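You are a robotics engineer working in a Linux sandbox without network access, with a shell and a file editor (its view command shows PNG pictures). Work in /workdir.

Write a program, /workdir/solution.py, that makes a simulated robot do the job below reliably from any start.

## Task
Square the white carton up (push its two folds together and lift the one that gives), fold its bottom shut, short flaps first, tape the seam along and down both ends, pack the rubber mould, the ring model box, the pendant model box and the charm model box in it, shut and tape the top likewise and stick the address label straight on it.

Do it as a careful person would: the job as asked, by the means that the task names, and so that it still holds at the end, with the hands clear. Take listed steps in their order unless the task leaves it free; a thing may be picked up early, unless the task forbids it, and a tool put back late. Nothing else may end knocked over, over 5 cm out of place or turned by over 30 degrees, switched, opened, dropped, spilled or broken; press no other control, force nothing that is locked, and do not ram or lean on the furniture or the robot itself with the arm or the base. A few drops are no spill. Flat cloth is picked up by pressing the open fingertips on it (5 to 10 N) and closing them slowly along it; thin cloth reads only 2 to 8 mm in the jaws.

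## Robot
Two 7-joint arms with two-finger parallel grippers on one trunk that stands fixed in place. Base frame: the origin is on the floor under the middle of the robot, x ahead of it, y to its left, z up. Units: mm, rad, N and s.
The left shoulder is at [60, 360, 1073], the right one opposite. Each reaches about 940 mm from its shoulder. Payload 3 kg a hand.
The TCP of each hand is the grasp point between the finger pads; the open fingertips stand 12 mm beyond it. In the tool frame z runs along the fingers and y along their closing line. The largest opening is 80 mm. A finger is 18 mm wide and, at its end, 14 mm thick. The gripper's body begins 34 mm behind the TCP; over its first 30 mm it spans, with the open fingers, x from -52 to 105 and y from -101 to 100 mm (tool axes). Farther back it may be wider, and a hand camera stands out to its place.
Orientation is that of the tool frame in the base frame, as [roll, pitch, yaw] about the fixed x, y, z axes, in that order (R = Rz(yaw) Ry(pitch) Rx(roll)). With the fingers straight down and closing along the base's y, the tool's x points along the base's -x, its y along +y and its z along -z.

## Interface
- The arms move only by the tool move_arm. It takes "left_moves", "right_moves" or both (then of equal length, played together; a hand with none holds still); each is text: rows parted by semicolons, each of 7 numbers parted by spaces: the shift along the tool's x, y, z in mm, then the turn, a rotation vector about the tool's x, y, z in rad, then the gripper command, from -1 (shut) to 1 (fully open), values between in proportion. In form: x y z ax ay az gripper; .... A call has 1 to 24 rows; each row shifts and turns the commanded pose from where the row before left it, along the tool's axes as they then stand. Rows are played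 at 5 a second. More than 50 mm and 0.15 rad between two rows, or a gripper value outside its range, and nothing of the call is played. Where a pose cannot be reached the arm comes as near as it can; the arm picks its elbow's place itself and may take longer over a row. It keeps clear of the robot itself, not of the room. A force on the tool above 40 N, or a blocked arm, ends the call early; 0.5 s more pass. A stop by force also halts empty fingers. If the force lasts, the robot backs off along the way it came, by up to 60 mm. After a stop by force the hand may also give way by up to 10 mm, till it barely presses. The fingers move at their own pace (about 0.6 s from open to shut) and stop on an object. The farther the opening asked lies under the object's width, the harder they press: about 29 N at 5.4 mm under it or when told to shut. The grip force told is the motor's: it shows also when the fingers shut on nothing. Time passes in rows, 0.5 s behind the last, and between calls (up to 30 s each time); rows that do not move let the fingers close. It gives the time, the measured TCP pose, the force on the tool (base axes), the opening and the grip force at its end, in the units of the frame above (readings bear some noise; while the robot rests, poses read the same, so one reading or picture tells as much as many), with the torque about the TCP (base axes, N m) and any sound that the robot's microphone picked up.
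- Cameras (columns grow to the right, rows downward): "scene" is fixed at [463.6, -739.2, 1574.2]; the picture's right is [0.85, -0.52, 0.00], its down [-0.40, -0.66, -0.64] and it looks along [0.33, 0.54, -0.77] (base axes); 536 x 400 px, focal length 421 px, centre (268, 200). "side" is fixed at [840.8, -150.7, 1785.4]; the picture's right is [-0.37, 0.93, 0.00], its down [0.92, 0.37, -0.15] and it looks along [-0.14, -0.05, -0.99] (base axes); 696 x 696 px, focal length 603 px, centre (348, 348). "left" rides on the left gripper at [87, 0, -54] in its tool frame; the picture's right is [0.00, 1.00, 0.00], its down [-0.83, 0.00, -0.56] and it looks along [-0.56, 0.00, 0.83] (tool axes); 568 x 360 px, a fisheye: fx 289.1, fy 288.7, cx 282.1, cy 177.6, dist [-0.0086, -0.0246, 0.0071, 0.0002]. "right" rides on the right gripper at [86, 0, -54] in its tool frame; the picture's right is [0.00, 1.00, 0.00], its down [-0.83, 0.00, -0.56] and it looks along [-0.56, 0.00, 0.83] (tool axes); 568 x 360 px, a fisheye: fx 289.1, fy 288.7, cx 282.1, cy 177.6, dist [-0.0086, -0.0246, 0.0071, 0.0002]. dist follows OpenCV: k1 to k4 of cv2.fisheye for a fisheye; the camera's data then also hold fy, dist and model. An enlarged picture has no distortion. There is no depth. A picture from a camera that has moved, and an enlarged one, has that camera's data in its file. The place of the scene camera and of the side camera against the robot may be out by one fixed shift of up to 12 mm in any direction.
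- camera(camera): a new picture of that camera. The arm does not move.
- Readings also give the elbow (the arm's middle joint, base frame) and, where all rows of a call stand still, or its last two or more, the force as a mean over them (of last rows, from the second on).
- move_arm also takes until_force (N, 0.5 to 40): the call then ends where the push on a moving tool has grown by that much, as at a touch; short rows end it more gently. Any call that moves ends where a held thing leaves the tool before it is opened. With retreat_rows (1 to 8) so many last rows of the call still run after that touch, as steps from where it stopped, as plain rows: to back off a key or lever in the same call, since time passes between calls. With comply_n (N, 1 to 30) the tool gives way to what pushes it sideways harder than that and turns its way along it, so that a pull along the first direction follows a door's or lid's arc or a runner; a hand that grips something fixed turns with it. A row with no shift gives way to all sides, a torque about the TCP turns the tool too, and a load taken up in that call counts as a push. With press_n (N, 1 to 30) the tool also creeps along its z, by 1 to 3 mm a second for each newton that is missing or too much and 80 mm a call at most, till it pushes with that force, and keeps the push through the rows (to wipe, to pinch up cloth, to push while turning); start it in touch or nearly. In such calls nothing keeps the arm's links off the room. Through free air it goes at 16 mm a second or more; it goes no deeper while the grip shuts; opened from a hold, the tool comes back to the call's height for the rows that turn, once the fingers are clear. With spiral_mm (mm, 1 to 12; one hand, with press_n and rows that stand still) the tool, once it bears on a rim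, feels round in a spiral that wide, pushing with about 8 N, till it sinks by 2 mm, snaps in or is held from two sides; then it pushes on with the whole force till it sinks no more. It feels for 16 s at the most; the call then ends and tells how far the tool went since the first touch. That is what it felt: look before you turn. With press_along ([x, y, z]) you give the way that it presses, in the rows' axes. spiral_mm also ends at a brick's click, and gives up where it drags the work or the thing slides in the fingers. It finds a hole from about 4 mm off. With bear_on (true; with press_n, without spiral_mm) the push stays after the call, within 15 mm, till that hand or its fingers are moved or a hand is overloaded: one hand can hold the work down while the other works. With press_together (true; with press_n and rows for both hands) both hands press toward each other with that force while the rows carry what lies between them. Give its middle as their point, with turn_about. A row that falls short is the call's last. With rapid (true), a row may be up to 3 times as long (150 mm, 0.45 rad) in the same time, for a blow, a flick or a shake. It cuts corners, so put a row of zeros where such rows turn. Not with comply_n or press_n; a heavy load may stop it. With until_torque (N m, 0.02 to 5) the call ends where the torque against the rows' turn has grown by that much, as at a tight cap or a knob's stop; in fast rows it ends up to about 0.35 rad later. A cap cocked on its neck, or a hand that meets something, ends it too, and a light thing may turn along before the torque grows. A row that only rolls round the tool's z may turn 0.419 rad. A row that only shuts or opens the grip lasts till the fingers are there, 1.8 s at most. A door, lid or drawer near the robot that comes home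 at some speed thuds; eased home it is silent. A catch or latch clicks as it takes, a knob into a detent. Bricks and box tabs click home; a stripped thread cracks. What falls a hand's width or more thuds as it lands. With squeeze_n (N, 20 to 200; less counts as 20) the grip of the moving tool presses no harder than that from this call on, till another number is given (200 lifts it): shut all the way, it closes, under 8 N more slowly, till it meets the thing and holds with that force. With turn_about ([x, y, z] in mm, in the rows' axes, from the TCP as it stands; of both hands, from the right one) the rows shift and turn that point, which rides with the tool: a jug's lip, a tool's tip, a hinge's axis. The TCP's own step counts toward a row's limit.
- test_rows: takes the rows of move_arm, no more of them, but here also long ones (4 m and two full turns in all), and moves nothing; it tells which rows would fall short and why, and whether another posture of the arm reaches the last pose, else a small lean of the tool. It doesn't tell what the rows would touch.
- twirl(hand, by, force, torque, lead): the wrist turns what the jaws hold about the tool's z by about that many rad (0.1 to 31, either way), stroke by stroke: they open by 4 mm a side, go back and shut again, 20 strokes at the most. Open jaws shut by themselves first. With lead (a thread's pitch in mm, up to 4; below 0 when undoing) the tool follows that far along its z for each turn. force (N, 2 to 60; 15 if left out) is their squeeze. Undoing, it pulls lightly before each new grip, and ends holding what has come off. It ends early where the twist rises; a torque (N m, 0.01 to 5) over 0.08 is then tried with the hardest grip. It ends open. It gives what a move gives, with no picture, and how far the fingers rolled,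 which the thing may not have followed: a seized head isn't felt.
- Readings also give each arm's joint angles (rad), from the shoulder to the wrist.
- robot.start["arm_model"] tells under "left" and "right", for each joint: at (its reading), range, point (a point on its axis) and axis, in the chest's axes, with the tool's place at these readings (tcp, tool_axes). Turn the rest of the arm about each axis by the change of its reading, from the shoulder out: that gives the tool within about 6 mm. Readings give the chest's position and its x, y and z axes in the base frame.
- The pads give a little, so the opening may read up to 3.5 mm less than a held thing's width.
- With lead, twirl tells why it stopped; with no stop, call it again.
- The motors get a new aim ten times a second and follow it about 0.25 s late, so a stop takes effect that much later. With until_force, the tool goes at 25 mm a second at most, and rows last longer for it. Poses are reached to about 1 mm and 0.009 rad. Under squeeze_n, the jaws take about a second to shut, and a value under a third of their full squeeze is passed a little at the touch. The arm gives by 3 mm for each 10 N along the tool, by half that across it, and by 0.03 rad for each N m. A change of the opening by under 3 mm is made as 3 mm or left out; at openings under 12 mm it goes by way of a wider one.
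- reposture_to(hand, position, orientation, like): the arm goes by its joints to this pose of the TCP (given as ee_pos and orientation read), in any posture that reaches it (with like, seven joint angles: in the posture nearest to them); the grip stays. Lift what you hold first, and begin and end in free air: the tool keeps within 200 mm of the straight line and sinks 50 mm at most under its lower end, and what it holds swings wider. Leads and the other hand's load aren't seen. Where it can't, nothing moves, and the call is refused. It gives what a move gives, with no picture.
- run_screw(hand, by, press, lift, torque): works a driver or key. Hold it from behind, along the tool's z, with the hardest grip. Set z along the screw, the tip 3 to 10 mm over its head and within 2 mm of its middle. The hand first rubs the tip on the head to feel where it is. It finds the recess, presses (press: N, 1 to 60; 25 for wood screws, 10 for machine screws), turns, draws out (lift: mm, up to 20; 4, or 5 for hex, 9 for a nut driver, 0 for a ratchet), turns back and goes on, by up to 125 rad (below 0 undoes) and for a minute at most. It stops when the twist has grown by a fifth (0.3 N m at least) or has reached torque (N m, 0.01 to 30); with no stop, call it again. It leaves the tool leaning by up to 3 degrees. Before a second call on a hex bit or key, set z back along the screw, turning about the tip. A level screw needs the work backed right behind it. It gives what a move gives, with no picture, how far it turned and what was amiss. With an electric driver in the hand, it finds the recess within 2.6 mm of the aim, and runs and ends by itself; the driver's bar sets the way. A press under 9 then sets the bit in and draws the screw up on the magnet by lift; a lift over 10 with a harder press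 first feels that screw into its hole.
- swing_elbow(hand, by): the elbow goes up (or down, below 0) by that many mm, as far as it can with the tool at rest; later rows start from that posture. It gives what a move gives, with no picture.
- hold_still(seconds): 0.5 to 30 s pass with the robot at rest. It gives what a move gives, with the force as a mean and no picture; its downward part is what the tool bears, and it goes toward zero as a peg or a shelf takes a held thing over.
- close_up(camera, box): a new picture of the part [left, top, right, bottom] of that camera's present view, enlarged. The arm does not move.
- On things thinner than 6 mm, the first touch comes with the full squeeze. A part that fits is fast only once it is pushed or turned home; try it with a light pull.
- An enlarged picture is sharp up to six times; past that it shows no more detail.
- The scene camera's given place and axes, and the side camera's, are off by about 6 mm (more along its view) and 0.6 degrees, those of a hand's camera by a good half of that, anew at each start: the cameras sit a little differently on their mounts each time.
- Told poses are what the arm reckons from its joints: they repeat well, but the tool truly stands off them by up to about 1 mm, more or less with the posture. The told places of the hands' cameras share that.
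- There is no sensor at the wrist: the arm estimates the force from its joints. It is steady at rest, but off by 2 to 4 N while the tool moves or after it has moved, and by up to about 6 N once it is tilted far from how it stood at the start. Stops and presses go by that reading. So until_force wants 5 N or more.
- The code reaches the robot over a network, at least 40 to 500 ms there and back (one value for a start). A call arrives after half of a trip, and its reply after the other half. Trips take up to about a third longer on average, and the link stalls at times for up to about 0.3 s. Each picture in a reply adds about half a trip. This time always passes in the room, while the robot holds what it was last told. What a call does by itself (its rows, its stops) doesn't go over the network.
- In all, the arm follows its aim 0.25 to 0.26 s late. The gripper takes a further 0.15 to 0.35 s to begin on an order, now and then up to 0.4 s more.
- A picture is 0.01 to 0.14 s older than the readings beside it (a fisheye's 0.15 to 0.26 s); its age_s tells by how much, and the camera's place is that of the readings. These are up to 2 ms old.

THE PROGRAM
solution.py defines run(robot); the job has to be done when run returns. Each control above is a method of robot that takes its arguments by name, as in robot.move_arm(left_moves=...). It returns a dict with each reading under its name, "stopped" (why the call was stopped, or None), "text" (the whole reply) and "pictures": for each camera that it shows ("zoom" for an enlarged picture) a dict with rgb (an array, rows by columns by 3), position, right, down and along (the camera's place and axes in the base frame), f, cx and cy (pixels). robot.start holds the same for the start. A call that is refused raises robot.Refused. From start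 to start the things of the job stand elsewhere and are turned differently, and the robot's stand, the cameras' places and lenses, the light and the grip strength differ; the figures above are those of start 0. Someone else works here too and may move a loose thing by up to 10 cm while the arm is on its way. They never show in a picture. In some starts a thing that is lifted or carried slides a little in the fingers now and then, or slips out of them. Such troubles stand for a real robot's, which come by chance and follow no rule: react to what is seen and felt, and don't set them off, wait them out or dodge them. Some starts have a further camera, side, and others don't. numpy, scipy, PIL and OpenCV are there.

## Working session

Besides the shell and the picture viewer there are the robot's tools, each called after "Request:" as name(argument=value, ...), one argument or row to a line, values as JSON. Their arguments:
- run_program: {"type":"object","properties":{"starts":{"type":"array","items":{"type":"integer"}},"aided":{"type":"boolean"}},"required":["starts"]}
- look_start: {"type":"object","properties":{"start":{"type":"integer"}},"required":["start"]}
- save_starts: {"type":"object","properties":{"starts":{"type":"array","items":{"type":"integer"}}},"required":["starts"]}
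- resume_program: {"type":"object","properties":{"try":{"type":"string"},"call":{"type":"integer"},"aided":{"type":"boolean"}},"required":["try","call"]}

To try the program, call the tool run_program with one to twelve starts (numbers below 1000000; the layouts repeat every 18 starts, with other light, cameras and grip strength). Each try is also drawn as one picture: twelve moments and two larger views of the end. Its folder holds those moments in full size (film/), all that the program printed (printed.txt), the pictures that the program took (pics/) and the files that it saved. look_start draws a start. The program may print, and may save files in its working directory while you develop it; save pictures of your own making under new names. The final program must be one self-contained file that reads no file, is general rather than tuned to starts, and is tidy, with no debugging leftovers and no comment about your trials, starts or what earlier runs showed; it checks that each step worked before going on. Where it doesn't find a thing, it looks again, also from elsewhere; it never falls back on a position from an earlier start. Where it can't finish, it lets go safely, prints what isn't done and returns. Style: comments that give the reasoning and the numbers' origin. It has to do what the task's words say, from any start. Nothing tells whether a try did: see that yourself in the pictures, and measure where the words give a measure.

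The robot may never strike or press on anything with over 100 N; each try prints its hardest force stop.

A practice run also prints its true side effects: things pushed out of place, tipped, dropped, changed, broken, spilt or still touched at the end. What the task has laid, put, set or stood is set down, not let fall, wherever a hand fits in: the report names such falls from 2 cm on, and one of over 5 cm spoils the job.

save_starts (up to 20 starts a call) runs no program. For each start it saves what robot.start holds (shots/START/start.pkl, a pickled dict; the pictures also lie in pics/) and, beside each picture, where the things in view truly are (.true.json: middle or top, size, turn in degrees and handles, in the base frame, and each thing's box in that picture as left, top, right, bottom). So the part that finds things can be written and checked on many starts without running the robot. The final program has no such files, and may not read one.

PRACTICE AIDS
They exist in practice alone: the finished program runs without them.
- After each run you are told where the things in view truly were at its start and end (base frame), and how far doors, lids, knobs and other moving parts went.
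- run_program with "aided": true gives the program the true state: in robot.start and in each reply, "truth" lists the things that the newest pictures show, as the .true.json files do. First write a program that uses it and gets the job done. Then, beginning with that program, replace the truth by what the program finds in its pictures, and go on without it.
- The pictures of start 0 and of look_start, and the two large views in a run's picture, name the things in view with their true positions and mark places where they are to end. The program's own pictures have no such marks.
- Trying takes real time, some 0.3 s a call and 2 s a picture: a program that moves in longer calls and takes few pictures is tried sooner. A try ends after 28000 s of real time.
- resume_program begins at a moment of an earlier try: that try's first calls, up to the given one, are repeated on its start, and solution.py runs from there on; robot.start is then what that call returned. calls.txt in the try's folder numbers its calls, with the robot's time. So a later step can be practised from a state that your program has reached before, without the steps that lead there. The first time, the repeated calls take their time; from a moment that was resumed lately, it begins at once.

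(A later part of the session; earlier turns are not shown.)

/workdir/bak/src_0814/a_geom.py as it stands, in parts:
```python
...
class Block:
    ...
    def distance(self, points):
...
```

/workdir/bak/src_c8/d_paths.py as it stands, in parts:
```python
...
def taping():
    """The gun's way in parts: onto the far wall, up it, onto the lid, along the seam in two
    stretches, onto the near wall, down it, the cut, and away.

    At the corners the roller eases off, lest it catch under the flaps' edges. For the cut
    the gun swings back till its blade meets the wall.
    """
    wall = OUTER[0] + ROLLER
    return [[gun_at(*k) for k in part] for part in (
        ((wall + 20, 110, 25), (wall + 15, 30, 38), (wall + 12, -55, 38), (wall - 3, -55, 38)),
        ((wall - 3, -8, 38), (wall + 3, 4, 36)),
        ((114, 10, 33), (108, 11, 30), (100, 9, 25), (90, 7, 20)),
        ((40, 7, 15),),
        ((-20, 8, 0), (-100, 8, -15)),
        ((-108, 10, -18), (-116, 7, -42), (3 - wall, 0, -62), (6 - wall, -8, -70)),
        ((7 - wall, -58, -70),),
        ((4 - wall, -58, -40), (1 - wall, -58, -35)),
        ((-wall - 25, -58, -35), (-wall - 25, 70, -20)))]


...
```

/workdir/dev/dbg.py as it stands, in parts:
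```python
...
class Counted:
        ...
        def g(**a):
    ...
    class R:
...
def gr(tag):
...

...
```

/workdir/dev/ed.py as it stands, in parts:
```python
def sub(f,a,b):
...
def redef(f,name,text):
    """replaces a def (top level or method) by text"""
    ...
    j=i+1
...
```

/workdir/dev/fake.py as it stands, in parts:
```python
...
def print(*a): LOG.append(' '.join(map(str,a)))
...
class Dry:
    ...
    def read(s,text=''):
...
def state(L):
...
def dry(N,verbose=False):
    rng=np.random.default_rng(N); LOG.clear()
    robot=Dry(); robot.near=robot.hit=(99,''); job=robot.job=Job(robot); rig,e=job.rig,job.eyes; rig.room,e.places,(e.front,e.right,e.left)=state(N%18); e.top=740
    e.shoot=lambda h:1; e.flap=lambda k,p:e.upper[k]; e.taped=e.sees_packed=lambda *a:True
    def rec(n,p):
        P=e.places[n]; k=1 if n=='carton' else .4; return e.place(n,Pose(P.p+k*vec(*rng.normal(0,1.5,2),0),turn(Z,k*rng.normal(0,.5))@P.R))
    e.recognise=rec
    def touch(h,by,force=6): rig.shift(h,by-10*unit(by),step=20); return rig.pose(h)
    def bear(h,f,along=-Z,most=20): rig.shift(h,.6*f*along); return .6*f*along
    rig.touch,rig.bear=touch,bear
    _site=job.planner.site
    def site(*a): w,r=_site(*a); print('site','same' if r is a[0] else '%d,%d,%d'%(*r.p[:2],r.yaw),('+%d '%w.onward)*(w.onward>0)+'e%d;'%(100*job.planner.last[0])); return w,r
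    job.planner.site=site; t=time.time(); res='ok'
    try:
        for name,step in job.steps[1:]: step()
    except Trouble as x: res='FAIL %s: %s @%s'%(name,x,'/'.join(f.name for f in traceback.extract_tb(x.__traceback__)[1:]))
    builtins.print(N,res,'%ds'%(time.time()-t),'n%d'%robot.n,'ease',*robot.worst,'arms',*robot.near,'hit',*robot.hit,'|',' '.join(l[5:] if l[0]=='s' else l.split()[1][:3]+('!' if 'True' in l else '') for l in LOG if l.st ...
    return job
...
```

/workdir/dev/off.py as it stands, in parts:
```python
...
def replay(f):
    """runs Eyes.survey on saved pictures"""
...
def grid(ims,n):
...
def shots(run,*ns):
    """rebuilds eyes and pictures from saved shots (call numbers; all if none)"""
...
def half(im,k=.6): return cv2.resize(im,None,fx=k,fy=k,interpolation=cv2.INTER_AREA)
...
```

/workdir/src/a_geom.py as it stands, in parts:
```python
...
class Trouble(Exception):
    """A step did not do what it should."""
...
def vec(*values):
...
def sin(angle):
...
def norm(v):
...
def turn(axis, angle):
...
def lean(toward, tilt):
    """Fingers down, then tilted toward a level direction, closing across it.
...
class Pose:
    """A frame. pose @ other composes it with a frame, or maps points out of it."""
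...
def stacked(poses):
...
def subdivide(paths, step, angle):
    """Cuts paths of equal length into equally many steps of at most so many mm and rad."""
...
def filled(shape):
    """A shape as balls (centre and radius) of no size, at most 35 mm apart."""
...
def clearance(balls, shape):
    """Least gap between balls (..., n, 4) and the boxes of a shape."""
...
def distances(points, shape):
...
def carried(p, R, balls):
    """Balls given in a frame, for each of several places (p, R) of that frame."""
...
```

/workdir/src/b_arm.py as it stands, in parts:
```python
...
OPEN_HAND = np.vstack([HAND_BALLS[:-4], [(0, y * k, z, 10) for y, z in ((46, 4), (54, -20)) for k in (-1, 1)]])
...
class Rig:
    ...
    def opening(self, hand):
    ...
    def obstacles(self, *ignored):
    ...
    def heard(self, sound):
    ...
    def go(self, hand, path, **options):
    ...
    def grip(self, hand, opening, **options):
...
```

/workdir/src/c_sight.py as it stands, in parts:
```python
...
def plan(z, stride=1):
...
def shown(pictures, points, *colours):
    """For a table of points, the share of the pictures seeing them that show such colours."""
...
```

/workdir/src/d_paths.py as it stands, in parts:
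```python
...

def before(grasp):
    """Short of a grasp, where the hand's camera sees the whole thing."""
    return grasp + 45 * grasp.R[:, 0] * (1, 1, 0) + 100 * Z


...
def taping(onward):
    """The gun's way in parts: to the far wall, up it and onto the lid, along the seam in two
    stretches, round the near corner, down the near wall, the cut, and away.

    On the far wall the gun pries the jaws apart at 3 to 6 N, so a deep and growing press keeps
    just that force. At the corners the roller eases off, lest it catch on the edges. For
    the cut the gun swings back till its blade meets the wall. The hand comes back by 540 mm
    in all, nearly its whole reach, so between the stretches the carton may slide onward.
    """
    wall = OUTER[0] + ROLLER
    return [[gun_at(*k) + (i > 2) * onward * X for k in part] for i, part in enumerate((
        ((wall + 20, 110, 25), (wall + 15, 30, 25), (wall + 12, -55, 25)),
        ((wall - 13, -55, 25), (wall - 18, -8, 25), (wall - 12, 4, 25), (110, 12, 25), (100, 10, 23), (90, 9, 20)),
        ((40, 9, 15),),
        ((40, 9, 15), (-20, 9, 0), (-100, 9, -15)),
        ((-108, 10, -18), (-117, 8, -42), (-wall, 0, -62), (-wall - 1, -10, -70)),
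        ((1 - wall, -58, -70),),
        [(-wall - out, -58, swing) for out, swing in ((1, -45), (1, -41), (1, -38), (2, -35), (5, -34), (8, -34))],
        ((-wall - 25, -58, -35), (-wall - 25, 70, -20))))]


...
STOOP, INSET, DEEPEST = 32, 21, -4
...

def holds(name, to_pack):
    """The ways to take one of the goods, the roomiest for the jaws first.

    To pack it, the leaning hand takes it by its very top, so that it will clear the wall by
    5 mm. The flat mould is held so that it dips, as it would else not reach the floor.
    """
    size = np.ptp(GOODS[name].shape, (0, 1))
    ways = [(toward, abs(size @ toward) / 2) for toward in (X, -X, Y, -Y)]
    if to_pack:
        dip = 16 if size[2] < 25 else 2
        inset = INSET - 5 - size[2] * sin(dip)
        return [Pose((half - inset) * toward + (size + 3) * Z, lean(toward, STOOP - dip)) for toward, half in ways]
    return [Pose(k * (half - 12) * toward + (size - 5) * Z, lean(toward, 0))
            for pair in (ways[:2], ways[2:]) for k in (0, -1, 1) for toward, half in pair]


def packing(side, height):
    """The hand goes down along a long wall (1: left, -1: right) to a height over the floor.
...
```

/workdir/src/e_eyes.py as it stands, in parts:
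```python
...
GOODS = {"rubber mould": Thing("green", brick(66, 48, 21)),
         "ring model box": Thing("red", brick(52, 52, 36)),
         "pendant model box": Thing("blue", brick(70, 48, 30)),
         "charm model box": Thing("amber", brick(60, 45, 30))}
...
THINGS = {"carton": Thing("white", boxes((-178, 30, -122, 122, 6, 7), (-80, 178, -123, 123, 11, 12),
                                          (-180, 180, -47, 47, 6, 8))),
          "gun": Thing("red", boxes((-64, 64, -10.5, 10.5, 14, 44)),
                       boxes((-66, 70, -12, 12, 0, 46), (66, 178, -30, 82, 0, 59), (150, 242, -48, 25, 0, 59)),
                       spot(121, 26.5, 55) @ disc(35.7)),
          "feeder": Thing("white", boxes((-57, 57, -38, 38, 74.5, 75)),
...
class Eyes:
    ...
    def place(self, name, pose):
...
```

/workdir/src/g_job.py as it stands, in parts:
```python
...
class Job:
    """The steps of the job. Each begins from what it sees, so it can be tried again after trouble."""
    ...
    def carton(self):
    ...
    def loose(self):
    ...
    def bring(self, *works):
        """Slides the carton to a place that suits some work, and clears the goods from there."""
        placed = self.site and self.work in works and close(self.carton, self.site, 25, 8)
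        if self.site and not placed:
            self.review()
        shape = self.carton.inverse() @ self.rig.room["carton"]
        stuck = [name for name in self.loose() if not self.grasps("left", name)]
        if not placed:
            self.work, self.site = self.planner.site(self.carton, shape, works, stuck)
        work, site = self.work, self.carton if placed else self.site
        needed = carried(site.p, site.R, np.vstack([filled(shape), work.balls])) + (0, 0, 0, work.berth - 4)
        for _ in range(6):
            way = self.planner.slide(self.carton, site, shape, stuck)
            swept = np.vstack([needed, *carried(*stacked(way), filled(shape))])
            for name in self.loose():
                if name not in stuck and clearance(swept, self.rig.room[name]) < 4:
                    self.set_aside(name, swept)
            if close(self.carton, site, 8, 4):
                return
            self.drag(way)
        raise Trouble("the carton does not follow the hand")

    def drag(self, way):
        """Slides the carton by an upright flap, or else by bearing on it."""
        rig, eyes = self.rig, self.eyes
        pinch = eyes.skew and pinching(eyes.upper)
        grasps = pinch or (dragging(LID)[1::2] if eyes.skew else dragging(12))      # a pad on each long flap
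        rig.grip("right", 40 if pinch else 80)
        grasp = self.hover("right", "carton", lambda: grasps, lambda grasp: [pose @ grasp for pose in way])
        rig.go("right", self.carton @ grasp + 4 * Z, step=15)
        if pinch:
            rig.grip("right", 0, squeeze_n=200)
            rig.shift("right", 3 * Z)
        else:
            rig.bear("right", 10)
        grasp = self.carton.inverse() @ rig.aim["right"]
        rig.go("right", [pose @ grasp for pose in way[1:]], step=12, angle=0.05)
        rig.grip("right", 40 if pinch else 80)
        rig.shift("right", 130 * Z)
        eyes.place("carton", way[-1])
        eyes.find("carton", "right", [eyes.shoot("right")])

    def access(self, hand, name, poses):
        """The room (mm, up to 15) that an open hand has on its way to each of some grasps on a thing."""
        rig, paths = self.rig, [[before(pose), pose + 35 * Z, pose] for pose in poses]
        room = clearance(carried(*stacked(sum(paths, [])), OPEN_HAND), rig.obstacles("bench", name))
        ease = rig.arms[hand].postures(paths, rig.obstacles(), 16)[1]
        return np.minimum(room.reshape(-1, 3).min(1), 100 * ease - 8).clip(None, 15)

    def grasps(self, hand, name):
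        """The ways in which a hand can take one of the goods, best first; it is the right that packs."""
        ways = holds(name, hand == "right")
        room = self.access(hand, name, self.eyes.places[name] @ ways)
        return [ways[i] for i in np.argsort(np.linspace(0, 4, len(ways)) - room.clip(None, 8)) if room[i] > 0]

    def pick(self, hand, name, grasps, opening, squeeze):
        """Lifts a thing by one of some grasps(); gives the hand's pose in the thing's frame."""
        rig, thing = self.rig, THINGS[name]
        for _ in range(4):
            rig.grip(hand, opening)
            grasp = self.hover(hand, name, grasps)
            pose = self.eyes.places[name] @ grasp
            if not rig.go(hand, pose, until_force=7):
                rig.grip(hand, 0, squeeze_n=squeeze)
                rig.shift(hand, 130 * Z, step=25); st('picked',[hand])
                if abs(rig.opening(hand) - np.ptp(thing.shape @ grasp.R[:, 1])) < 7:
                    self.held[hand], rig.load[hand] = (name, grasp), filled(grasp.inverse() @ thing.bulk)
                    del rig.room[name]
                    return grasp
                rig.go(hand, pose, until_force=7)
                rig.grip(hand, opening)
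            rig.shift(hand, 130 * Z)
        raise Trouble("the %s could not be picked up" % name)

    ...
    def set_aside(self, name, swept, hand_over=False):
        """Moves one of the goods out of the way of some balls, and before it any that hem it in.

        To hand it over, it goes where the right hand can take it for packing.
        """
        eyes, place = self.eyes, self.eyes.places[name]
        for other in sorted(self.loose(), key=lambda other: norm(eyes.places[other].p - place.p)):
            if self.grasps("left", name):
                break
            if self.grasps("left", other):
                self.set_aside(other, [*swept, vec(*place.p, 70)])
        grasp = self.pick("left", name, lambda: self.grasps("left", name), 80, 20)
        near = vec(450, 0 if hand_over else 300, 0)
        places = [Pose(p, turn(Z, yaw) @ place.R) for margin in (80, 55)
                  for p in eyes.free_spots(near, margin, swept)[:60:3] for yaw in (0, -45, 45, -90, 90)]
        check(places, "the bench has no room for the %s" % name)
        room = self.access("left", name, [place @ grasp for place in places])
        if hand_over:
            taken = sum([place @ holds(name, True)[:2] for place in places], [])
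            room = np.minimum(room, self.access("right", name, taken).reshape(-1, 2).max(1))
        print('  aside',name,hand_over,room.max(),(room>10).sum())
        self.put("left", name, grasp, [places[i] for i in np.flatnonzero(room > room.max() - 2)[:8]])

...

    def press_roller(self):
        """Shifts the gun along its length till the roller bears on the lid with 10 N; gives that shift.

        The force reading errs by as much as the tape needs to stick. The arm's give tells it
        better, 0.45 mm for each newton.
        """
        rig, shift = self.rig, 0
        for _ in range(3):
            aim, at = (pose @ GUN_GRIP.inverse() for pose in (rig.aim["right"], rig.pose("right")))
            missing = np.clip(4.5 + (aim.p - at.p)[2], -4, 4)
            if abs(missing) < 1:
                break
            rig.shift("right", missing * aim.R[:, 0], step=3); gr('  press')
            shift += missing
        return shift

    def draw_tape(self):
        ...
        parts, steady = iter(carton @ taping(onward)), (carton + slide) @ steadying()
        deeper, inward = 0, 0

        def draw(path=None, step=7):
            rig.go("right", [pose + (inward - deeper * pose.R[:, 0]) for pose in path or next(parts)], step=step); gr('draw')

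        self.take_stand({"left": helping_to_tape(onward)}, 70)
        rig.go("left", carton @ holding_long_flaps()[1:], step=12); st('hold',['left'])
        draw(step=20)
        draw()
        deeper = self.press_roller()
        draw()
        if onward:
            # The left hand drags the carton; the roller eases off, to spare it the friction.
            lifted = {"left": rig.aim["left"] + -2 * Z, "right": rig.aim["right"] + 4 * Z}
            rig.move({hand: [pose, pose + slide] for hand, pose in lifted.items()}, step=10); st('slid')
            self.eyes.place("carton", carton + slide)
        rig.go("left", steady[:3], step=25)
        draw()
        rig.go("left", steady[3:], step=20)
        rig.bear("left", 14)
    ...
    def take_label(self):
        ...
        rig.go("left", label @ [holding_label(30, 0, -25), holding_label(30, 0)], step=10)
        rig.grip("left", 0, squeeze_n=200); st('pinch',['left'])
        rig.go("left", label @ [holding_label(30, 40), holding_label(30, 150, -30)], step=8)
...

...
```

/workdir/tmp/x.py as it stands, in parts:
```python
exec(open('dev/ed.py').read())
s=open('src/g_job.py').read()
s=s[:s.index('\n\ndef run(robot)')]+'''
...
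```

View /workdir/tmp/m.png

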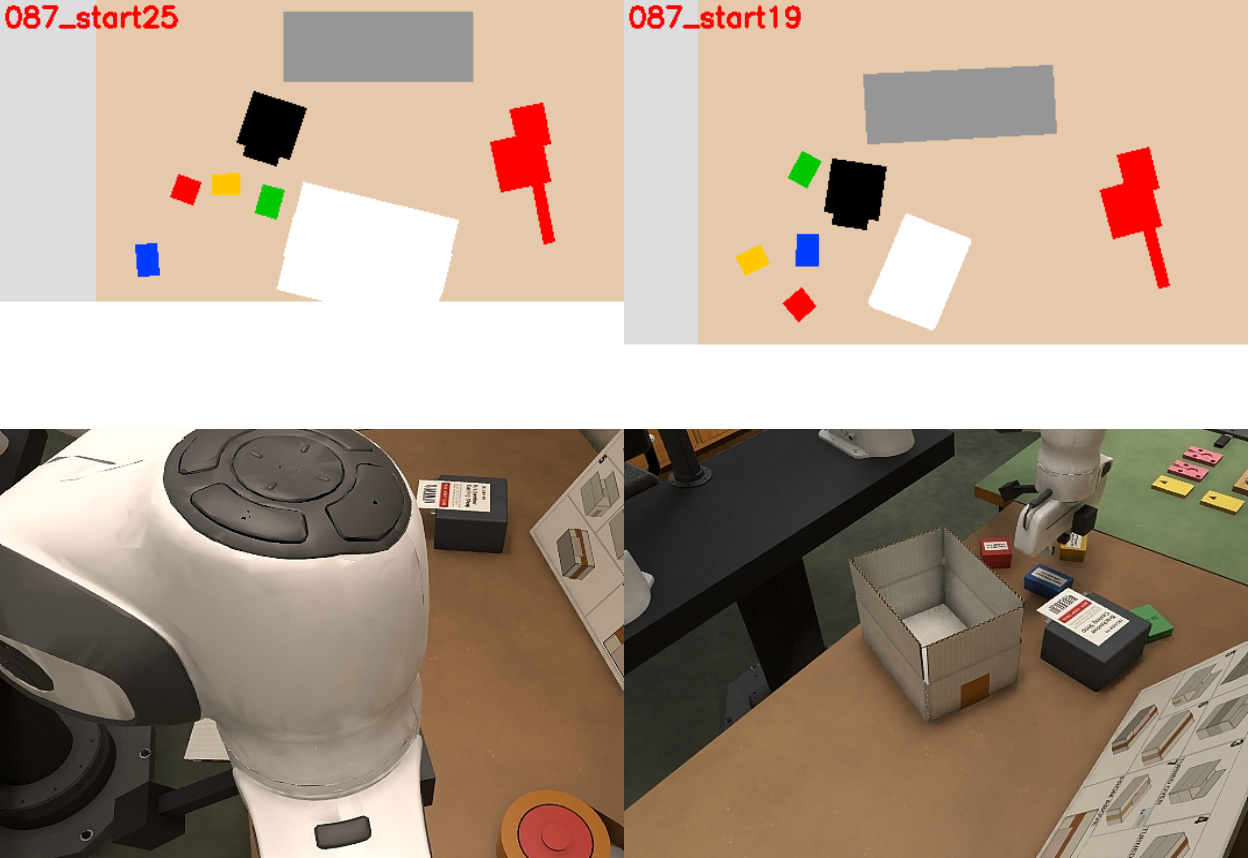

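```bash
cd /workdir && for r in runs/085_* runs/087_*; do echo "# $r"; awk '/^== 1/{f=1} /^slack/{f=0} f&&/site|see carton/' $r/log.txt | cut -c1-75 | head -10 | sed 's/see carton//; s/  */ /g'; done; grep -n -B6 -A8 "take_label" runs/087_start21/log.txt | cut -c1-190
```

```text
# runs/085_start10
 site [ 478. -360. 740.] -114 [0.11 0.11 0.09 0. ] 25s
 #75 [ 640.5 -282.6 739.9] -96.5 moved 1.4 0.1 q93/1 
 #82 [ 486.2 -356.1 739.9] -111.4 moved 9.5 2.6 q94/1 
 #85 [ 486.6 -355.3 739.9] -111.0 moved 0.9 0.4 q93/1 
 #92 [ 478.9 -360.2 739.9] -114.0 moved 1.4 0.0 q93/1 
 #104 [ 480. -359.8 739.9] -114.3 moved 1.2 0.3 q92/1 
 #585 [ 549.2 -262.9 789.6] -19.6 moved 3.2 0.6 q97/1 sk90.8 [
 site [ 462. -200. 790.] -6 [ 0.24 0.25 0.05 200. ] 36s
 #600 [ 548.5 -260.9 789.6] -18.6 moved 2.2 1.0 q94/1 sk89.7 [
 #608 [ 460.1 -205.2 789.6] -6.2 moved 5.8 0.2 q95/1 sk91.4 [ 
# runs/085_start11
 site [548. -80. 740.] -102 [0.25 0.25 0.15 0. ] 25s
 #61 [ 542.7 -254.7 739.9] -96.0 moved 0.5 0.1 q97/1 
 site [548. -80. 740.] -102 [0.25 0.25 0.15 0. ] 15s
 #149 [ 542.4 -254.8 739.9] -95.7 moved 0.3 0.2 q91/1 
 #157 [549.9 -81.2 739.9] -102.4 moved 2.7 0.4 q87/1 
 #167 [549.3 -80.9 739.9] -102.5 moved 0.8 0.1 q95/1 
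 #679 [ 572.8 -150.4 789.6] -24.5 moved 2.0 0.2 q97/1 sk91.1 [
 site [ 573. -150. 790.] -25 same [ 0.22 0.25 0. 70. ] 16s
 #697 [ 573.1 -147.7 789.6] -24.3 moved 2.7 0.3 q98/1 sk90.7 [
 #709 [ 576.5 -148.3 789.6] -23.6 moved 3.4 0.7 q98/1 sk90.7 [
# runs/085_start16
 site [ 548. -280. 740.] -114 [0.22 0.22 0.05 0. ] 14s
 #46 [ 641.2 -223.2 739.5] -97.7 moved 1.3 0.1 q93/1 
 #53 [ 553. -279.4 739.5] -111.8 moved 5.5 2.2 q93/1 
 #64 [ 554.4 -277. 739.5] -111.6 moved 2.8 0.2 q91/1 
# runs/085_start2
 site [ 528. -240. 740.] -120 [0.25 0.25 0.06 0. ] 14s
 #47 [ 571.9 -202.2 739.9] -65.1 moved 2.0 0.0 q77/5 
 #55 [ 529.9 -242.4 739.9] -114.6 moved 3.4 5.4 q94/1 
 #58 [ 530.2 -242.4 739.9] -114.3 moved 0.3 0.4 q93/1 
 #65 [ 529.1 -240.5 739.9] -119.5 moved 1.6 0.5 q94/1 
 #76 [ 530.6 -239.6 739.9] -119.5 moved 1.8 0.0 q82/1 
 #592 [ 509.1 -262.9 789.6] -14.8 moved 6.1 0.2 q98/1 sk90.7 [
 site [528. -80. 790.] -24 [ 0.25 0.25 0.06 140. ] 20s
 #605 [ 509.1 -263.7 789.6] -14.6 moved 0.8 0.2 q97/1 sk90.2 [
 #613 [522.9 -81.4 789.6] -24.9 moved 4.8 0.9 q97/1 sk92.0 [-1.
# runs/087_start18
 site [ 598. -100. 740.] -102 [0.25 0.25 0.16 0. ] 59s
 #105 [ 717.3 -357. 740.1] -69.6 moved 0.3 0.1 q81/1 
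 #114 [ 600.7 -107.2 740.1] -102.2 moved 7.9 0.2 q91/1 
 #124 [ 598. -107.9 740.1] -102.2 moved 2.8 0.1 q95/1 
 #638 [ 661.9 -216.6 789.8] -29.7 moved 4.4 0.2 q96/1 sk92.2 [
 site [ 625. -160. 790.] -30 [0.24 0.25 0.05 0. ] 13s
 #655 [ 661.8 -214.3 789.8] -28.8 moved 2.3 0.9 q96/1 sk91.2 [
 #663 [ 624. -158.6 789.8] -29.6 moved 1.7 0.4 q93/1 sk90.7 [
 #674 [ 623. -159.6 789.8] -29.7 moved 1.4 0.1 q99/1 sk91.7 [
 #686 [ 621.3 -159.3 789.8] -29.8 moved 1.7 0.1 q98/1 sk91.8 [
# runs/087_start19
 site [548. -40. 740.] -102 [0.25 0.25 0.16 0. ] 57s
 #105 [ 655.2 -319.4 739.9] -101.1 moved 1.2 0.1 q92/1 
 #114 [551.1 -48.4 739.9] -104.9 moved 9.1 2.9 q81/1 
 #117 [549.5 -48. 739.9] -105.2 moved 1.7 0.3 q93/1 
 #124 [548.9 -41.3 739.9] -102.8 moved 1.9 0.8 q86/1 
 #134 [548.3 -39.9 739.9] -102.6 moved 1.5 0.2 q95/1 
# runs/087_start21
 site [ 435. -140. 740.] -96 [0.14 0.24 0.13 0. ] 34s
 #89 [ 583.1 -249.8 740.1] -31.2 moved 2.1 0.4 q85/1 
 #98 [ 431.2 -150.2 740.1] -70.3 moved 10.9 25.7 q94/1 
 #103 [ 429.8 -151.3 740.1] -69.8 moved 1.8 0.5 q81/1 
 #110 [ 435.8 -138.9 740.1] -86.0 moved 1.4 10.0 q94/1 
 #113 [ 434.6 -140.3 740.1] -85.4 moved 1.9 0.5 q76/5 
 #120 [ 436.6 -138.8 740.1] -89.9 moved 2.0 6.1 q94/1 
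 #123 [ 435.6 -139.4 740.1] -89.3 moved 1.2 0.6 q76/5 
 #130 [ 437.1 -138.6 740.1] -93.7 moved 2.5 2.3 q93/1 
 #141 [ 435.8 -140.1 740.1] -93.5 moved 2.0 0.2 q94/1 
# runs/087_start22
 site [ 572. -240. 740.] -114 [0.25 0.25 0.06 0. ] 32s
 #46 [ 615.2 -209. 739.7] -26.6 moved 1.8 0.2 q92/1 
 #55 [ 583.9 -234.7 739.7] -55.9 moved 12.5 58.1 q91/2 
 #59 [ 583. -233.7 739.7] -55.8 moved 1.3 0.2 q76/5 
 #67 [ 574.8 -240. 739.7] -81.5 moved 2.3 32.5 q94/2 
 #70 [ 574.7 -240.1 739.7] -81.3 moved 0.2 0.2 q91/1 
 #77 [ 573. -241.5 739.7] -91.4 moved 1.6 22.6 q94/1 
 #80 [ 572.6 -241.5 739.7] -91.1 moved 0.4 0.3 q92/1 
 #87 [ 573.5 -240.4 739.7] -105.3 moved 1.1 8.7 q94/1 
 #90 [ 573.1 -242.5 739.7] -105.0 moved 2.2 0.3 q87/1 
# runs/087_start23
 site [ 532. -100. 740.] -102 [0.23 0.23 0.12 0. ] 48s
 #87 [ 594.8 -216.7 739.7] -124.4 moved 0.9 0.1 q91/1 
 #95 [ 534.9 -109.9 739.7] -107.1 moved 10.2 5.1 q81/1 
 #98 [ 534.5 -108.4 739.7] -107.2 moved 1.5 0.1 q75/5 
 #105 [ 535.9 -101.4 739.7] -103.3 moved 3.7 1.3 q90/1 
 #115 [ 534.9 -102.7 739.7] -103.1 moved 1.7 0.2 q95/1 
# runs/087_start24
 site [532. -40. 740.] -96 [0.25 0.25 0.13 0. ] 46s
 #69 [ 607.4 -280.6 740. ] -80.3 moved 1.1 0.1 q94/1 
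 site [532. -40. 740.] -96 [0.25 0.25 0.13 0. ] 11s
 #136 [ 607.3 -280.6 740. ] -80.1 moved 0.1 0.1 q93/1 
 #143 [534.5 -43.2 740. ] -96.3 moved 3.7 0.3 q92/1 
 #153 [533.9 -42.5 740. ] -96.0 moved 0.9 0.3 q93/1 
# runs/087_start25
 site [ 628. -300. 739.] -102 [0.02 0.05 0.08 0. ] 10s
 #108 [ 696.3 -356.5 739.3] -127.1 moved 1.6 0.2 q93/1 
 #116 [ 633.5 -304.3 739.3] -106.8 moved 7.4 4.8 q80/5 
 #119 [ 632.8 -304.8 739.3] -107.0 moved 0.9 0.2 q93/1 
 #127 [ 631.4 -301.2 739.3] -103.8 moved 4.1 1.8 q92/1 
 #139 [ 631.3 -300.5 739.3] -103.8 moved 0.8 0.0 q90/1 
 site [ 628. -300. 739.] -102 [0.02 0.03 0.04 0. ] 10s
 #163 [ 631.4 -300.7 739.3] -103.8 moved 0.3 0.0 q90/1 
 site [ 628. -300. 739.] -102 [0.02 0.03 0.04 0. ] 10s
205-   hop left True d0.49 err 0.00 7.0s [-0.23 -0.15  0.56  2.1  -0.11  1.28  0.36] [-0.25  0.34  1.    1.81 -0.3   1.17  0.84] 
206-  see carton #839 [ 657.4 -185.9  789.8] -12.1 moved 0.9 0.2 q93/1 sk91.2 [90. 90. 90. 90.] TRUE [ 656.5 -186.8  790. ] y168.0 sk[88.9] Kb90 Kt90 fb90 ft90 lt90 rt90 
207-  see carton #847 [ 618.2 -180.7  789.8] -12.0 moved 3.3 0.0 q90/1 sk96.7 [90. 90. 90. 90.] TRUE [ 615.5 -181.2  790. ] y168.0 sk[88.9] Kb90 Kt90 fb90 ft90 lt90 rt90 
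208-  see feeder #857 [640.8  -7.2 740.1] -13.2 moved 1.5 0.2 q91/1 
209-   STOP stopped in row 1 (left hand): the force on the tool passed its limit at 40 N (the readings are from after the stop); the commanded pose is now the mea
210-Trouble: stopped in row 1 (left hand): the force on the tool passed its limit at 40 N (the readings are from after the stop); the commanded pose is now the measured one
211:OOPS #860 Trouble address/take_label/grip/shift/go/move
212-fail t=1536 l p[593.2   4.1 831.8] F[-1.7 -2.3  1.5] o0.3 | r p[ 420.7 -620.2 1179.3] F[ 1.7 -0.4 -0.2] o79.8
213-  T v01_fail carton [601, -257, 790] y168.0 t90 Kbf=90 Ktf=90 ftf=90 lbf=90 ltf=90 rtf=90 rw=88.9
214-  see carton #868 [ 616.1 -180.3  789.8] -11.9 moved 2.2 0.2 q96/1 sk91.2 [90. 90. 90. 90.] TRUE [ 615.5 -181.2  790. ] y168.0 sk[88.9] Kb90 Kt90 ft90 lt90 rt90 
215-  see gun #871 [ 521.1 -563.9  740.1] 19.0 moved 0.2 0.0 q95/1 
216-  see feeder #876 [640.9  -5.7 740.1] -13.4 moved 1.5 0.2 q92/1 
217-  site [ 616. -180.  790.] -12 same [0.25 0.25 0.   0.  ] 4s
218-  see feeder #884 [640.9  -6.9 740.1] -12.9 moved 1.2 0.4 q92/1 
219-pinch t=1579 l p[597.    3.5 832.3] F[-0.9 -1.3  3. ] o0.3
```

```bash
cd /workdir && grep -i -h "hardest" runs/087_start21/*.txt | cut -c1-200; python3 - <<'P'
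exec(open('dev/ed.py').read())
redef('d','before','''def before(grasp):
    """Short of a grasp, where the hand's camera sees the whole thing; a raised camera needs less distance."""
    return grasp + (45 - 95 * max(grasp.R[2, 0], 0)) * grasp.R[:, 0] * (1, 1, 0) + 100 * Z
''')
redef('d','holds','''def holds(name, to_pack):
    """The ways to take one of the goods, the roomiest for the jaws first.

    To pack it, the leaning hand takes it by its very top, so that it will clear the wall by
    5 mm. The flat mould is held so that it dips, as it would else not reach the floor.
    Just to move it, the hand may lean away from what is near, till camera or block nears the bench.
    """
    size = np.ptp(GOODS[name].shape, (0, 1))
    ways = [(toward, abs(size @ toward) / 2) for toward in (X, -X, Y, -Y)]
    if to_pack:
        dip = 16 if size[2] < 25 else 2
        inset = INSET - 5 - size[2] * sin(dip)
        return [Pose((half - inset) * toward + (size + 3) * Z, lean(toward, STOOP - dip)) for toward, half in ways]
    return [Pose(k * (half - 12) * toward + (size - 5 + abs(tilt) / 10) * Z, lean(toward, tilt))
            for tilts in ((0, -15, 15), (-30, 25, -42)) for pair in (ways[:2], ways[2:])
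            for tilt in tilts for k in (0, -1, 1) for toward, half in pair]
''')
sub('g','''        rig, paths = self.rig, [[before(pose), pose + 35 * Z, pose] for pose in poses]
        room = clearance(carried(*stacked(sum(paths, [])), OPEN_HAND), rig.obstacles("bench", name))
''','''        rig, paths = self.rig, [[before(pose), pose + 70 * Z, pose + 35 * Z, pose] for pose in poses]
        room = clearance(carried(*stacked(sum(paths, [])), OPEN_HAND), rig.obstacles("bench", *ignored))
''')
sub('g','room.reshape(-1, 3).min(1), 100 * ease - 8','room.reshape(-1, 4).min(1), 100 * ease - 8')
sub('g','''    def access(self, hand, name, poses):
        """The room (mm, up to 15) that an open hand has on its way to each of some grasps on a thing."""''','''    def access(self, hand, poses, *ignored):
        """The room (mm, up to 15) that an open hand has on its way to each of some grasps."""''')
sub('g','''    def grasps(self, hand, name):''','''    def grasps(self, hand, name, *ignored):''')
sub('g','self.access(hand, name, self.eyes.places[name] @ ways)','self.access(hand, self.eyes.places[name] @ ways, name, *ignored)')
sub('g','self.access("left", name, [place @ grasp for place in places])','self.access("left", [place @ grasp for place in places])')
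sub('g','self.access("right", name, taken)','self.access("right", taken)')
sub('g','np.argsort(np.linspace(0, 4, len(ways)) - room.clip(None, 8))','np.argsort(np.linspace(0, 6, len(ways)) - room.clip(None, 8))')
sub('g','''        rig.go("right", [pose @ grasp for pose in way[1:]], step=12, angle=0.05)
''','''        path = subdivide([[pose @ grasp for pose in way]], 12, 0.05 if pinch else 0.02)[0][1:]
        if not pinch:
            # Two pads slip if they twist a carton on the spot; one that slides in circles turns freely.
            path = [pose + 10 * turn(Z, 45 * i) @ X for i, pose in enumerate(path)] + path[-1:]
        rig.go("right", path)
''')
sub('g','''        for _ in range(6):
            way = self.planner.slide''','''        for _ in range(10):
            way = self.planner.slide''')
sub('g','rig.grip("left", 0, squeeze_n=200); st','rig.grip("left", 0, squeeze_n=200, until_force=20); st')
P
cat > tmp/a2.py <<'P'
import sys
sys.argv,A=sys.argv[:1],sys.argv[1:]
exec(open('/workdir/dev/fake.py').read())
for L in map(int,A):
    job=Job(Dry()); rig,e=job.rig,job.eyes; rig.room,e.places,(e.front,e.right,e.left)=state(L); e.top=740
    rng=np.random.default_rng(L); out=[]; t=time.time()
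    base=[len(job.grasps('left',n)) for n in GOODS]; t=time.time()-t; bad=[];hem=0;N=0
    for n in GOODS:
        P=e.places[n]
        for i in range(10):
            Q=P+rng.uniform(50,100)*turn(Z,rng.uniform(0,360))@X
            if clearance(filled(Q@GOODS[n].shape),rig.obstacles('bench',n))<5: continue
            e.place(n,Q); N+=1
            if not job.grasps('left',n):
                if job.grasps('left',n,*GOODS): hem+=1
                else: bad.append((n[:3],*Q.p[:2].round().astype(int).tolist(),int(clearance(filled(Q@GOODS[n].shape),rig.room['feeder']))))
        e.place(n,P)
    builtins.print(L,base,'%.1fs'%t,N,'hemmed',hem,bad,flush=True)
P
export OMP_NUM_THREADS=1; (python3 tmp/a2.py 0 1 2 3 4 5 6 7 8 & python3 tmp/a2.py 9 10 11 12 13 14 15 16 17; wait) 2>&1 | sort -n
```

```text
0 [23, 56, 70, 63] 1.3s 29 hemmed 0 []
1 [25, 71, 69, 39] 1.8s 28 hemmed 0 [('rub', 820, 109, 15)]
2 [16, 69, 34, 36] 1.3s 27 hemmed 0 []
3 [15, 72, 67, 68] 1.3s 31 hemmed 0 []
4 [25, 72, 70, 27] 1.2s 23 hemmed 0 []
5 [72, 68, 62, 68] 1.3s 34 hemmed 0 [('rub', 519, -118, 220)]
6 [65, 60, 51, 38] 1.3s 26 hemmed 0 []
7 [10, 55, 51, 24] 0.9s 27 hemmed 0 [('rub', 775, -175, 49)]
8 [63, 72, 67, 30] 1.3s 35 hemmed 0 []
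9 [69, 72, 71, 52] 1.4s 33 hemmed 0 [('rub', 454, -175, 134)]
10 [50, 56, 26, 66] 1.2s 37 hemmed 0 []
11 [54, 72, 72, 32] 1.2s 33 hemmed 0 []
12 [15, 19, 71, 18] 1.2s 25 hemmed 0 []
13 [56, 72, 69, 64] 1.3s 29 hemmed 0 []
14 [63, 69, 72, 69] 1.3s 31 hemmed 0 []
15 [44, 70, 31, 69] 1.1s 30 hemmed 0 [('rub', 769, -34, 18), ('rub', 776, -64, 26), ('rub', 777, -81, 38), ('rub', 776, -79, 37)]
16 [33, 72, 66, 65] 1.6s 29 hemmed 0 []
17 [42, 72, 71, 71] 1.6s 37 hemmed 0 []
```

```bash
cd /workdir && cat > tmp/a2.py <<'P'
import sys
sys.argv,A=sys.argv[:1],sys.argv[1:]
exec(open('/workdir/dev/fake.py').read())
for L in map(int,A):
    job=Job(Dry()); rig,e=job.rig,job.eyes; rig.room,e.places,(e.front,e.right,e.left)=state(L); e.top=740
    rng=np.random.default_rng(L); bad=[];N=0; del rig.room['carton']
    for n in GOODS:
        P=e.places[n]
        for i in range(40):
            Q=P+rng.uniform(50,100)*turn(Z,rng.uniform(0,360))@X
            if clearance(filled(Q@GOODS[n].shape),rig.obstacles('bench',n))<8: continue
            N+=1; g=clearance(filled(Q@GOODS[n].shape),rig.room['feeder'])
            if g>70 and Q.p[0]<820: continue
            W=holds(n,False); a=job.access('left',Q@W,*GOODS).max()
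            if a<=0:
                b=max(job.access('left',Q@[Pose(w.p,turn(Z,y)@w.R) for w in W],*GOODS).max() for y in (-15,15))
                bad.append('%s %d,%d g%d:%d/%d'%(n[:3],*Q.p[:2],g,a,b))
    builtins.print(L,N,'; '.join(bad),flush=True)
P
export OMP_NUM_THREADS=1; (python3 tmp/a2.py 0 1 2 3 4 5 6 7 8 & python3 tmp/a2.py 9 10 11 12 13 14 15 16 17; wait) 2>&1 | sort -n; grep -h "moved" runs/08[57]*/log.txt | awk '{for(i=1;i<NF;i++) if($i=="moved" && $(i+1)>30) print}' | cut -c1-110
```

```text
0 120 
1 119 rub 819,108 g15:-8/-2; rub 835,111 g21:-15/-8
2 74 
3 120 
4 85 
5 137 
6 107 
7 77 
8 123 
9 129 
10 136 
11 110 
12 99 
13 118 
14 126 
15 116 rub 768,-33 g18:-4/15; rub 776,-63 g26:-10/8; rub 776,-80 g38:-9/9; rub 776,-78 g37:-9/10; rub 776,-67 g29:-9/9; rub 774,-63 g26:-8/9; rub 784,-101 g49:-13/4; rub 794,-53 g10:-26/-7
16 108 
17 145 
  see rubber #96 [664.2 -12.5 739.9] -163.4 moved 56.0 4.2 q89/2 true [664.0, -12.0, 750.0] 107.0
  see carton #223 [ 534.5 -158.2  863.9] 3.9 moved 73.9 0.5 q87/1 sk78.6 [85. 37. 87. 13.] TRUE [ 520.8 -157.5
  see ring #491 [444.7 -13.1 739.9] -117.0 moved 66.5 2.0 q76/9 true [447.0, -15.0, 758.0] -27.0
  see gun #747 [ 601.1 -844.9  740.1] 31.5 moved 91.0 12.4 q95/2 
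  see rubber #490 [820.1 114.7 739.9] -29.4 moved 77.3 0.8 q89/2 true [821.0, 116.0, 750.0] 61.0
  see carton #354 [ 720.9 -250.4  863.7] 0.3 moved 44.8 7.1 q87/1 sk87.6 [90. 52. 61. 51.] TRUE [ 722.5 -250. 
  see carton #502 [ 784.5 -335.7  863.7] -4.2 moved 162.3 4.3 q67/25 sk78.5 [90. 90. 90. 90.] TRUE None y80.0 
  see carton #446 [612.5 -53.2 864. ] -23.2 moved 106.8 0.8 q77/25 sk106.3 [90. 90. 90. 90.] TRUE [ 614.5 -159
  see carton #449 [ 614.6 -159.8  864. ] -23.9 moved 106.6 0.7 q79/25 sk89.0 [90. 90. 90. 90.] TRUE [ 614.5 -1
  see carton #462 [613.3 -53.9 864. ] -22.5 moved 106.1 1.5 q75/25 sk105.8 [90. 90. 90. 90.] TRUE [ 616. -160.
  see carton #465 [ 616.2 -161.   864. ] -23.7 moved 107.2 1.2 q80/25 sk88.2 [90. 90. 90. 90.] TRUE [ 616. -16
  see carton #479 [612.7 -53.2 864. ] -23.6 moved 106.8 0.4 q77/25 sk106.8 [90. 90. 90. 90.] TRUE [ 615.  -159
  see carton #482 [ 614.2 -161.1  864. ] -24.6 moved 107.9 1.0 q80/25 sk88.7 [90. 90. 90. 90.] TRUE [ 615.  -1
  see carton #496 [613.9 -52.1 864. ] -24.4 moved 107.9 0.4 q69/25 sk108.1 [90. 90. 90. 90.] TRUE [ 614. -158.
  see carton #499 [ 613.7 -159.6  864. ] -25.0 moved 107.5 0.5 q80/25 sk88.3 [90. 90. 90. 90.] TRUE [ 614. -15
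  see carton #513 [614.1 -53.3 864. ] -24.0 moved 106.7 0.0 q69/25 sk107.8 [90. 90. 90. 90.] TRUE [ 615.  -158
  see carton #516 [ 614.4 -160.2  864. ] -24.8 moved 106.8 0.8 q81/25 sk88.4 [90. 90. 90. 90.] TRUE [ 615.2 -1
  see carton #530 [613.7 -53.1 864. ] -24.0 moved 107.0 0.0 q74/25 sk107.4 [90. 90. 90. 90.] TRUE [ 614.  -158
  see carton #535 [ 613.6 -159.7  864. ] -24.6 moved 106.6 0.6 q80/25 sk88.6 [90. 90. 90. 90.] TRUE [ 614.  -1
```

```bash
cd /workdir && python3 - <<'P'
exec(open('dev/ed.py').read())
sub('d','''    return [Pose(k * (half - 12) * toward + (size - 5 + abs(tilt) / 10) * Z, lean(toward, tilt))
            for tilts in ((0, -15, 15), (-30, 25, -42)) for pair in (ways[:2], ways[2:])
            for tilt in tilts for k in (0, -1, 1) for toward, half in pair]
''','''    return [Pose(k * (half - 12) * toward + (size - 5 + abs(tilt) / 10) * Z, lean(turn(Z, askew) @ toward, tilt))
            for pair, askew in ((ways[:2], 0), (ways[2:], 0), (ways[:2], 15), (ways[:2], -15))
            for tilt in (0, -15, 15, -30, 25, -42) for k in (0, -1, 1) for toward, half in pair]
''')
sub('d','''    Just to move it, the hand may lean away from what is near, till camera or block nears the bench.
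''','''    Just to move it, the hand may turn a little from what is near, and lean till camera or block
    nears the bench.
''')
redef('g','grasps','''    def grasps(self, hand, name, least=0):
        """The ways in which a hand can take one of the goods, best first; it is the right that packs.

        The hand's balls are some 6 mm too big, so at need the room may be as little as least.
        """
        ways = holds(name, hand == "right")
        room = self.access(hand, self.eyes.places[name] @ ways, name).clip(None, 8)
        order = np.argsort(np.linspace(0, 6, len(ways)) - room)[:12]
        return [ways[i] for i in order if room[i] > np.clip(room.max() - 2, least, 0)]
''')
sub('g','''        for other in sorted(self.loose(), key=lambda other: norm(eyes.places[other].p - place.p)):
            if self.grasps("left", name):
                break
            if self.grasps("left", other):
                self.set_aside(other, [*swept, vec(*place.p, 70)])
        grasp = self.pick("left", name, lambda: self.grasps("left", name), 80, 20)
''','''        for other in self.loose():
            beside = 0 < norm(eyes.places[other].p - place.p) < 150
            if beside and not self.grasps("left", name) and self.grasps("left", other):
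                self.set_aside(other, [*swept, vec(*place.p, 90)])
        grasp = self.pick("left", name, lambda: self.grasps("left", name, -6), 80, 20)
''')
sub('g','''if abs(rig.opening(hand) - np.ptp(thing.shape @ grasp.R[:, 1])) < 7:''','''if abs(rig.opening(hand) - np.ptp(thing.shape @ grasp.R[:, 1].round())) < 7:''')
sub('g','''        draw(step=20)
        draw()
        deeper = self.press_roller()
''','''        draw(step=20)
        self.start_tape(next(parts))
        draw()
        deeper = self.press_roller()
''')
sub('g','''    def press_roller(self):''','''    def start_tape(self, stroke):
        """Rolls up the far wall; the tape has caught there once it is heard to unwind."""
        rig, outward = self.rig, self.carton.R[:, 0]
        rig.sounds.clear()
        for deeper in (0, 3, 6):
            rig.go("right", [pose + -deeper * outward for pose in stroke], step=7); gr('start')
            if rig.heard("rip"):
                return
            rig.go("right", [pose + 28 * outward for pose in stroke[::-1]], step=7)
        raise Trouble("the tape does not catch on the carton")

    def press_roller(self):''')
sub('d','''        ((wall - 13, -55, 25), (wall - 18, -8, 25), (wall - 12, 4, 25), (110, 12, 25), (100, 10, 23), (90, 9, 20)),
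''','''        ((wall - 13, -55, 25), (wall - 18, -8, 25)),
        ((wall - 12, 4, 25), (110, 12, 25), (100, 10, 23), (90, 9, 20)),
''')
sub('d','(i > 2) * onward','(i > 3) * onward')
sub('d','to the far wall, up it and onto the lid,','to the far wall, up it, onto the lid,')
sub('dev/fake.py',"rig.touch,rig.bear=touch,bear","rig.touch,rig.bear=touch,bear; rig.heard=lambda s:s=='rip'")
P
grep -h -A22 "^hold.* l p" runs/087_start21/log.txt | cut -c1-130 | head -26; cat > tmp/a1.py <<'P'
exec(open('/workdir/dev/off.py').read())
e,ps=shots('087_start25',*[int(f[-8:-4]) for f in sorted(glob.glob('runs/087_start25/shot_*'))[:8]])
grid([half(p.rgb[::-1,::-1,::-1],.42) for p in ps],4)
P
python3 tmp/a1.py
```

```text
hold t=650 l p[ 450.9 -232.5  927.7] F[ 2.6  0.8 11.5] o69.0
draw aim [133.  -0. -55.] dev [-3.7  1.4  1.9] sw 39 F [ 1.2 -1.  -2.8] o22.1 L [ 2. -0. 12.]
   heard rip, rip
draw aim [90. -0.  9.] dev [-5.   0.6  5.2] sw 22 F [4.6 0.9 2.2] o22.1 L [-2.  0. 11.]
   heard rip, rip
draw aim [40. -0.  9.] dev [-5.4  1.1  5. ] sw 16 F [ 4.8 -0.3  2.1] o22.1 L [-2.  0. 10.]
slid t=666 l p[ 587.6 -220.1  927.5] F[-3.2 -0.1 12.5] o69.4 | r p[ 770.7 -199.7 1096. ] F[ 1.5  1.3 -4.2] o22.1
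   heard rip, rip, rip
   heard rip, rip
draw aim [-100.   -0.    9.] dev [-0.7  1.5  5. ] sw -15 F [4.8 1.3 4.5] o22.1 L [0. 0. 1.]
   heard rip
draw aim [-122.   -0.  -10.] dev [-3.2 -0.1  2.7] sw -69 F [ 3.9  1.3 -2. ] o22.1 L [-1.  1. 14.]
bear aim [-118.   -0.  -10.] dev [-6.   0.3  0.4] sw -69 F [-2.   1.3 -3.4] o22.1 L [-0.  0. 14.]
   heard rip
draw aim [-116.   -0.  -58.] dev [-7.2  1.1 -0.4] sw -69 F [-3.3  0.2 -2.2] o22.1 L [ 1.  0. 14.]
draw aim [-118.   -0.  -58.] dev [-2.8  1.   3.2] sw -45 F [ 1.2  0.4 -4.9] o22.1 L [ 1.  1. 13.]
draw aim [-118.   -0.  -58.] dev [-3.4  1.5  3.1] sw -40 F [-0.  -0.2 -5.7] o22.1 L [ 0.  1. 14.]
draw aim [-118.   -0.  -58.] dev [-4.2  1.   1.9] sw -37 F [-0.3  0.  -5.2] o22.1 L [ 1.  0. 13.]
   heard snap
draw aim [-119.   -0.  -58.] dev [-6.1  1.   2.7] sw -34 F [-3.9 -0.2 -4. ] o22.1 L [ 1.  0. 14.]
draw aim [-142.   -0.   70.] dev [-1.1  1.   3.3] sw -20 F [ 1.2  0.7 -4.9] o22.1 L [ 1.  0. 13.]
  see gun #389 [ 518.2 -565.2  740.1] 18.7 moved 24.3 7.0 q95/1 
  see carton #393 [ 652.5 -211.3  864.1] 6.8 moved 0.5 1.1 q92/1 sk88.9 [90. 90. 90. 90.] TRUE [ 651.  -209.5  864. ] y7.0 sk[88.5
--
hold t=1387 l p[ 400.6 -132.7  853.3] F[ 0.6 -0.9 16.1] o68.5
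draw aim [133.   0. -55.] dev [-2.   1.2  1.3] sw 38 F [ 1.7  0.9 -1.5] o22.1 L [ 1. -1. 16.]
```

View /workdir/tmp/m.png

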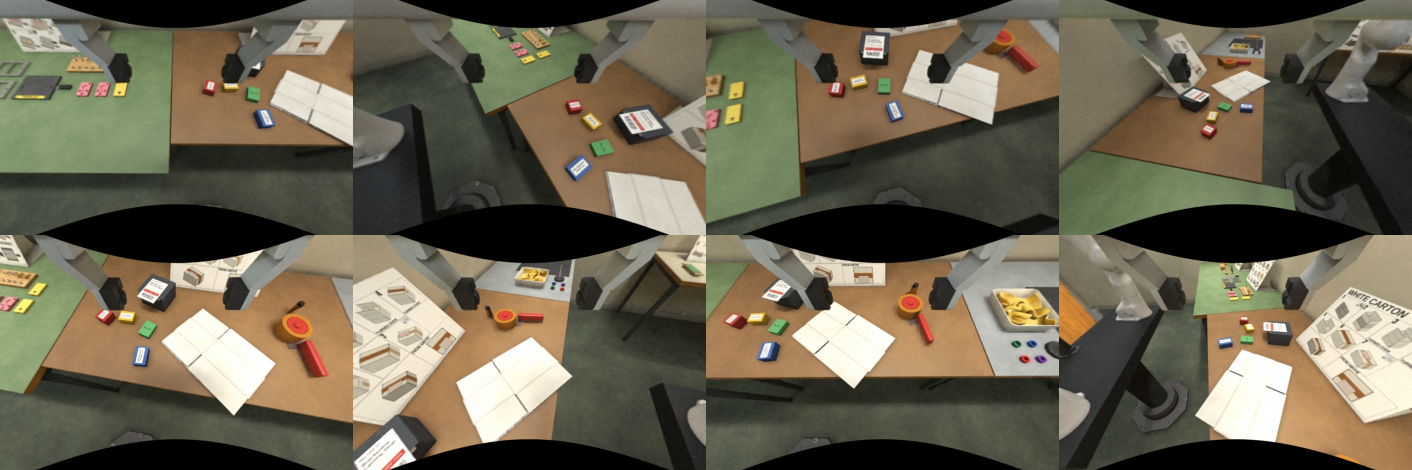

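```bash
cd /workdir && cat >> dev/off.py <<'P'
def resurvey(run,first=0):
    d=sorted(glob.glob(f'/workdir/runs/{run}*'),key=len)[0]; D=[pickle.load(open(f,'rb')) for f in sorted(glob.glob(d+'/shot_*'))[first:first+8]]
    f='/tmp/sv_%s.pkl'%run; pickle.dump(D,open(f,'wb')); return replay(f)
P
cat > tmp/a1.py <<'P'
exec(open('/workdir/dev/off.py').read())
_s=search
def search(shape,pictures,colour,z,taken):
    r=list(_s(shape,pictures,colour,z,taken))
    if shape is THINGS['feeder'].shape:
        print(z,[(g.p.round(),round(g.yaw)) for g in r]); c=plan(z+75,2)
        grid([np.uint8(255*np.dstack([shown(pictures,c,'white'),shown(pictures,c,'white')*(distances(c,taken)>0),shown(pictures,c,'bench','dark')]))[::-1,::-1]],1)
    return r
try: resurvey('087_start25')
except Trouble as t: print(t,SH)
P
python3 tmp/a1.py
```

```text
721.6603664445647 [(array([922., -72., 722.]), 168), (array([1180., -672.,  722.]), 144), (array([1198., -682.,  722.]), 60), (array([1015., -162.,  722.]), 48)]
```

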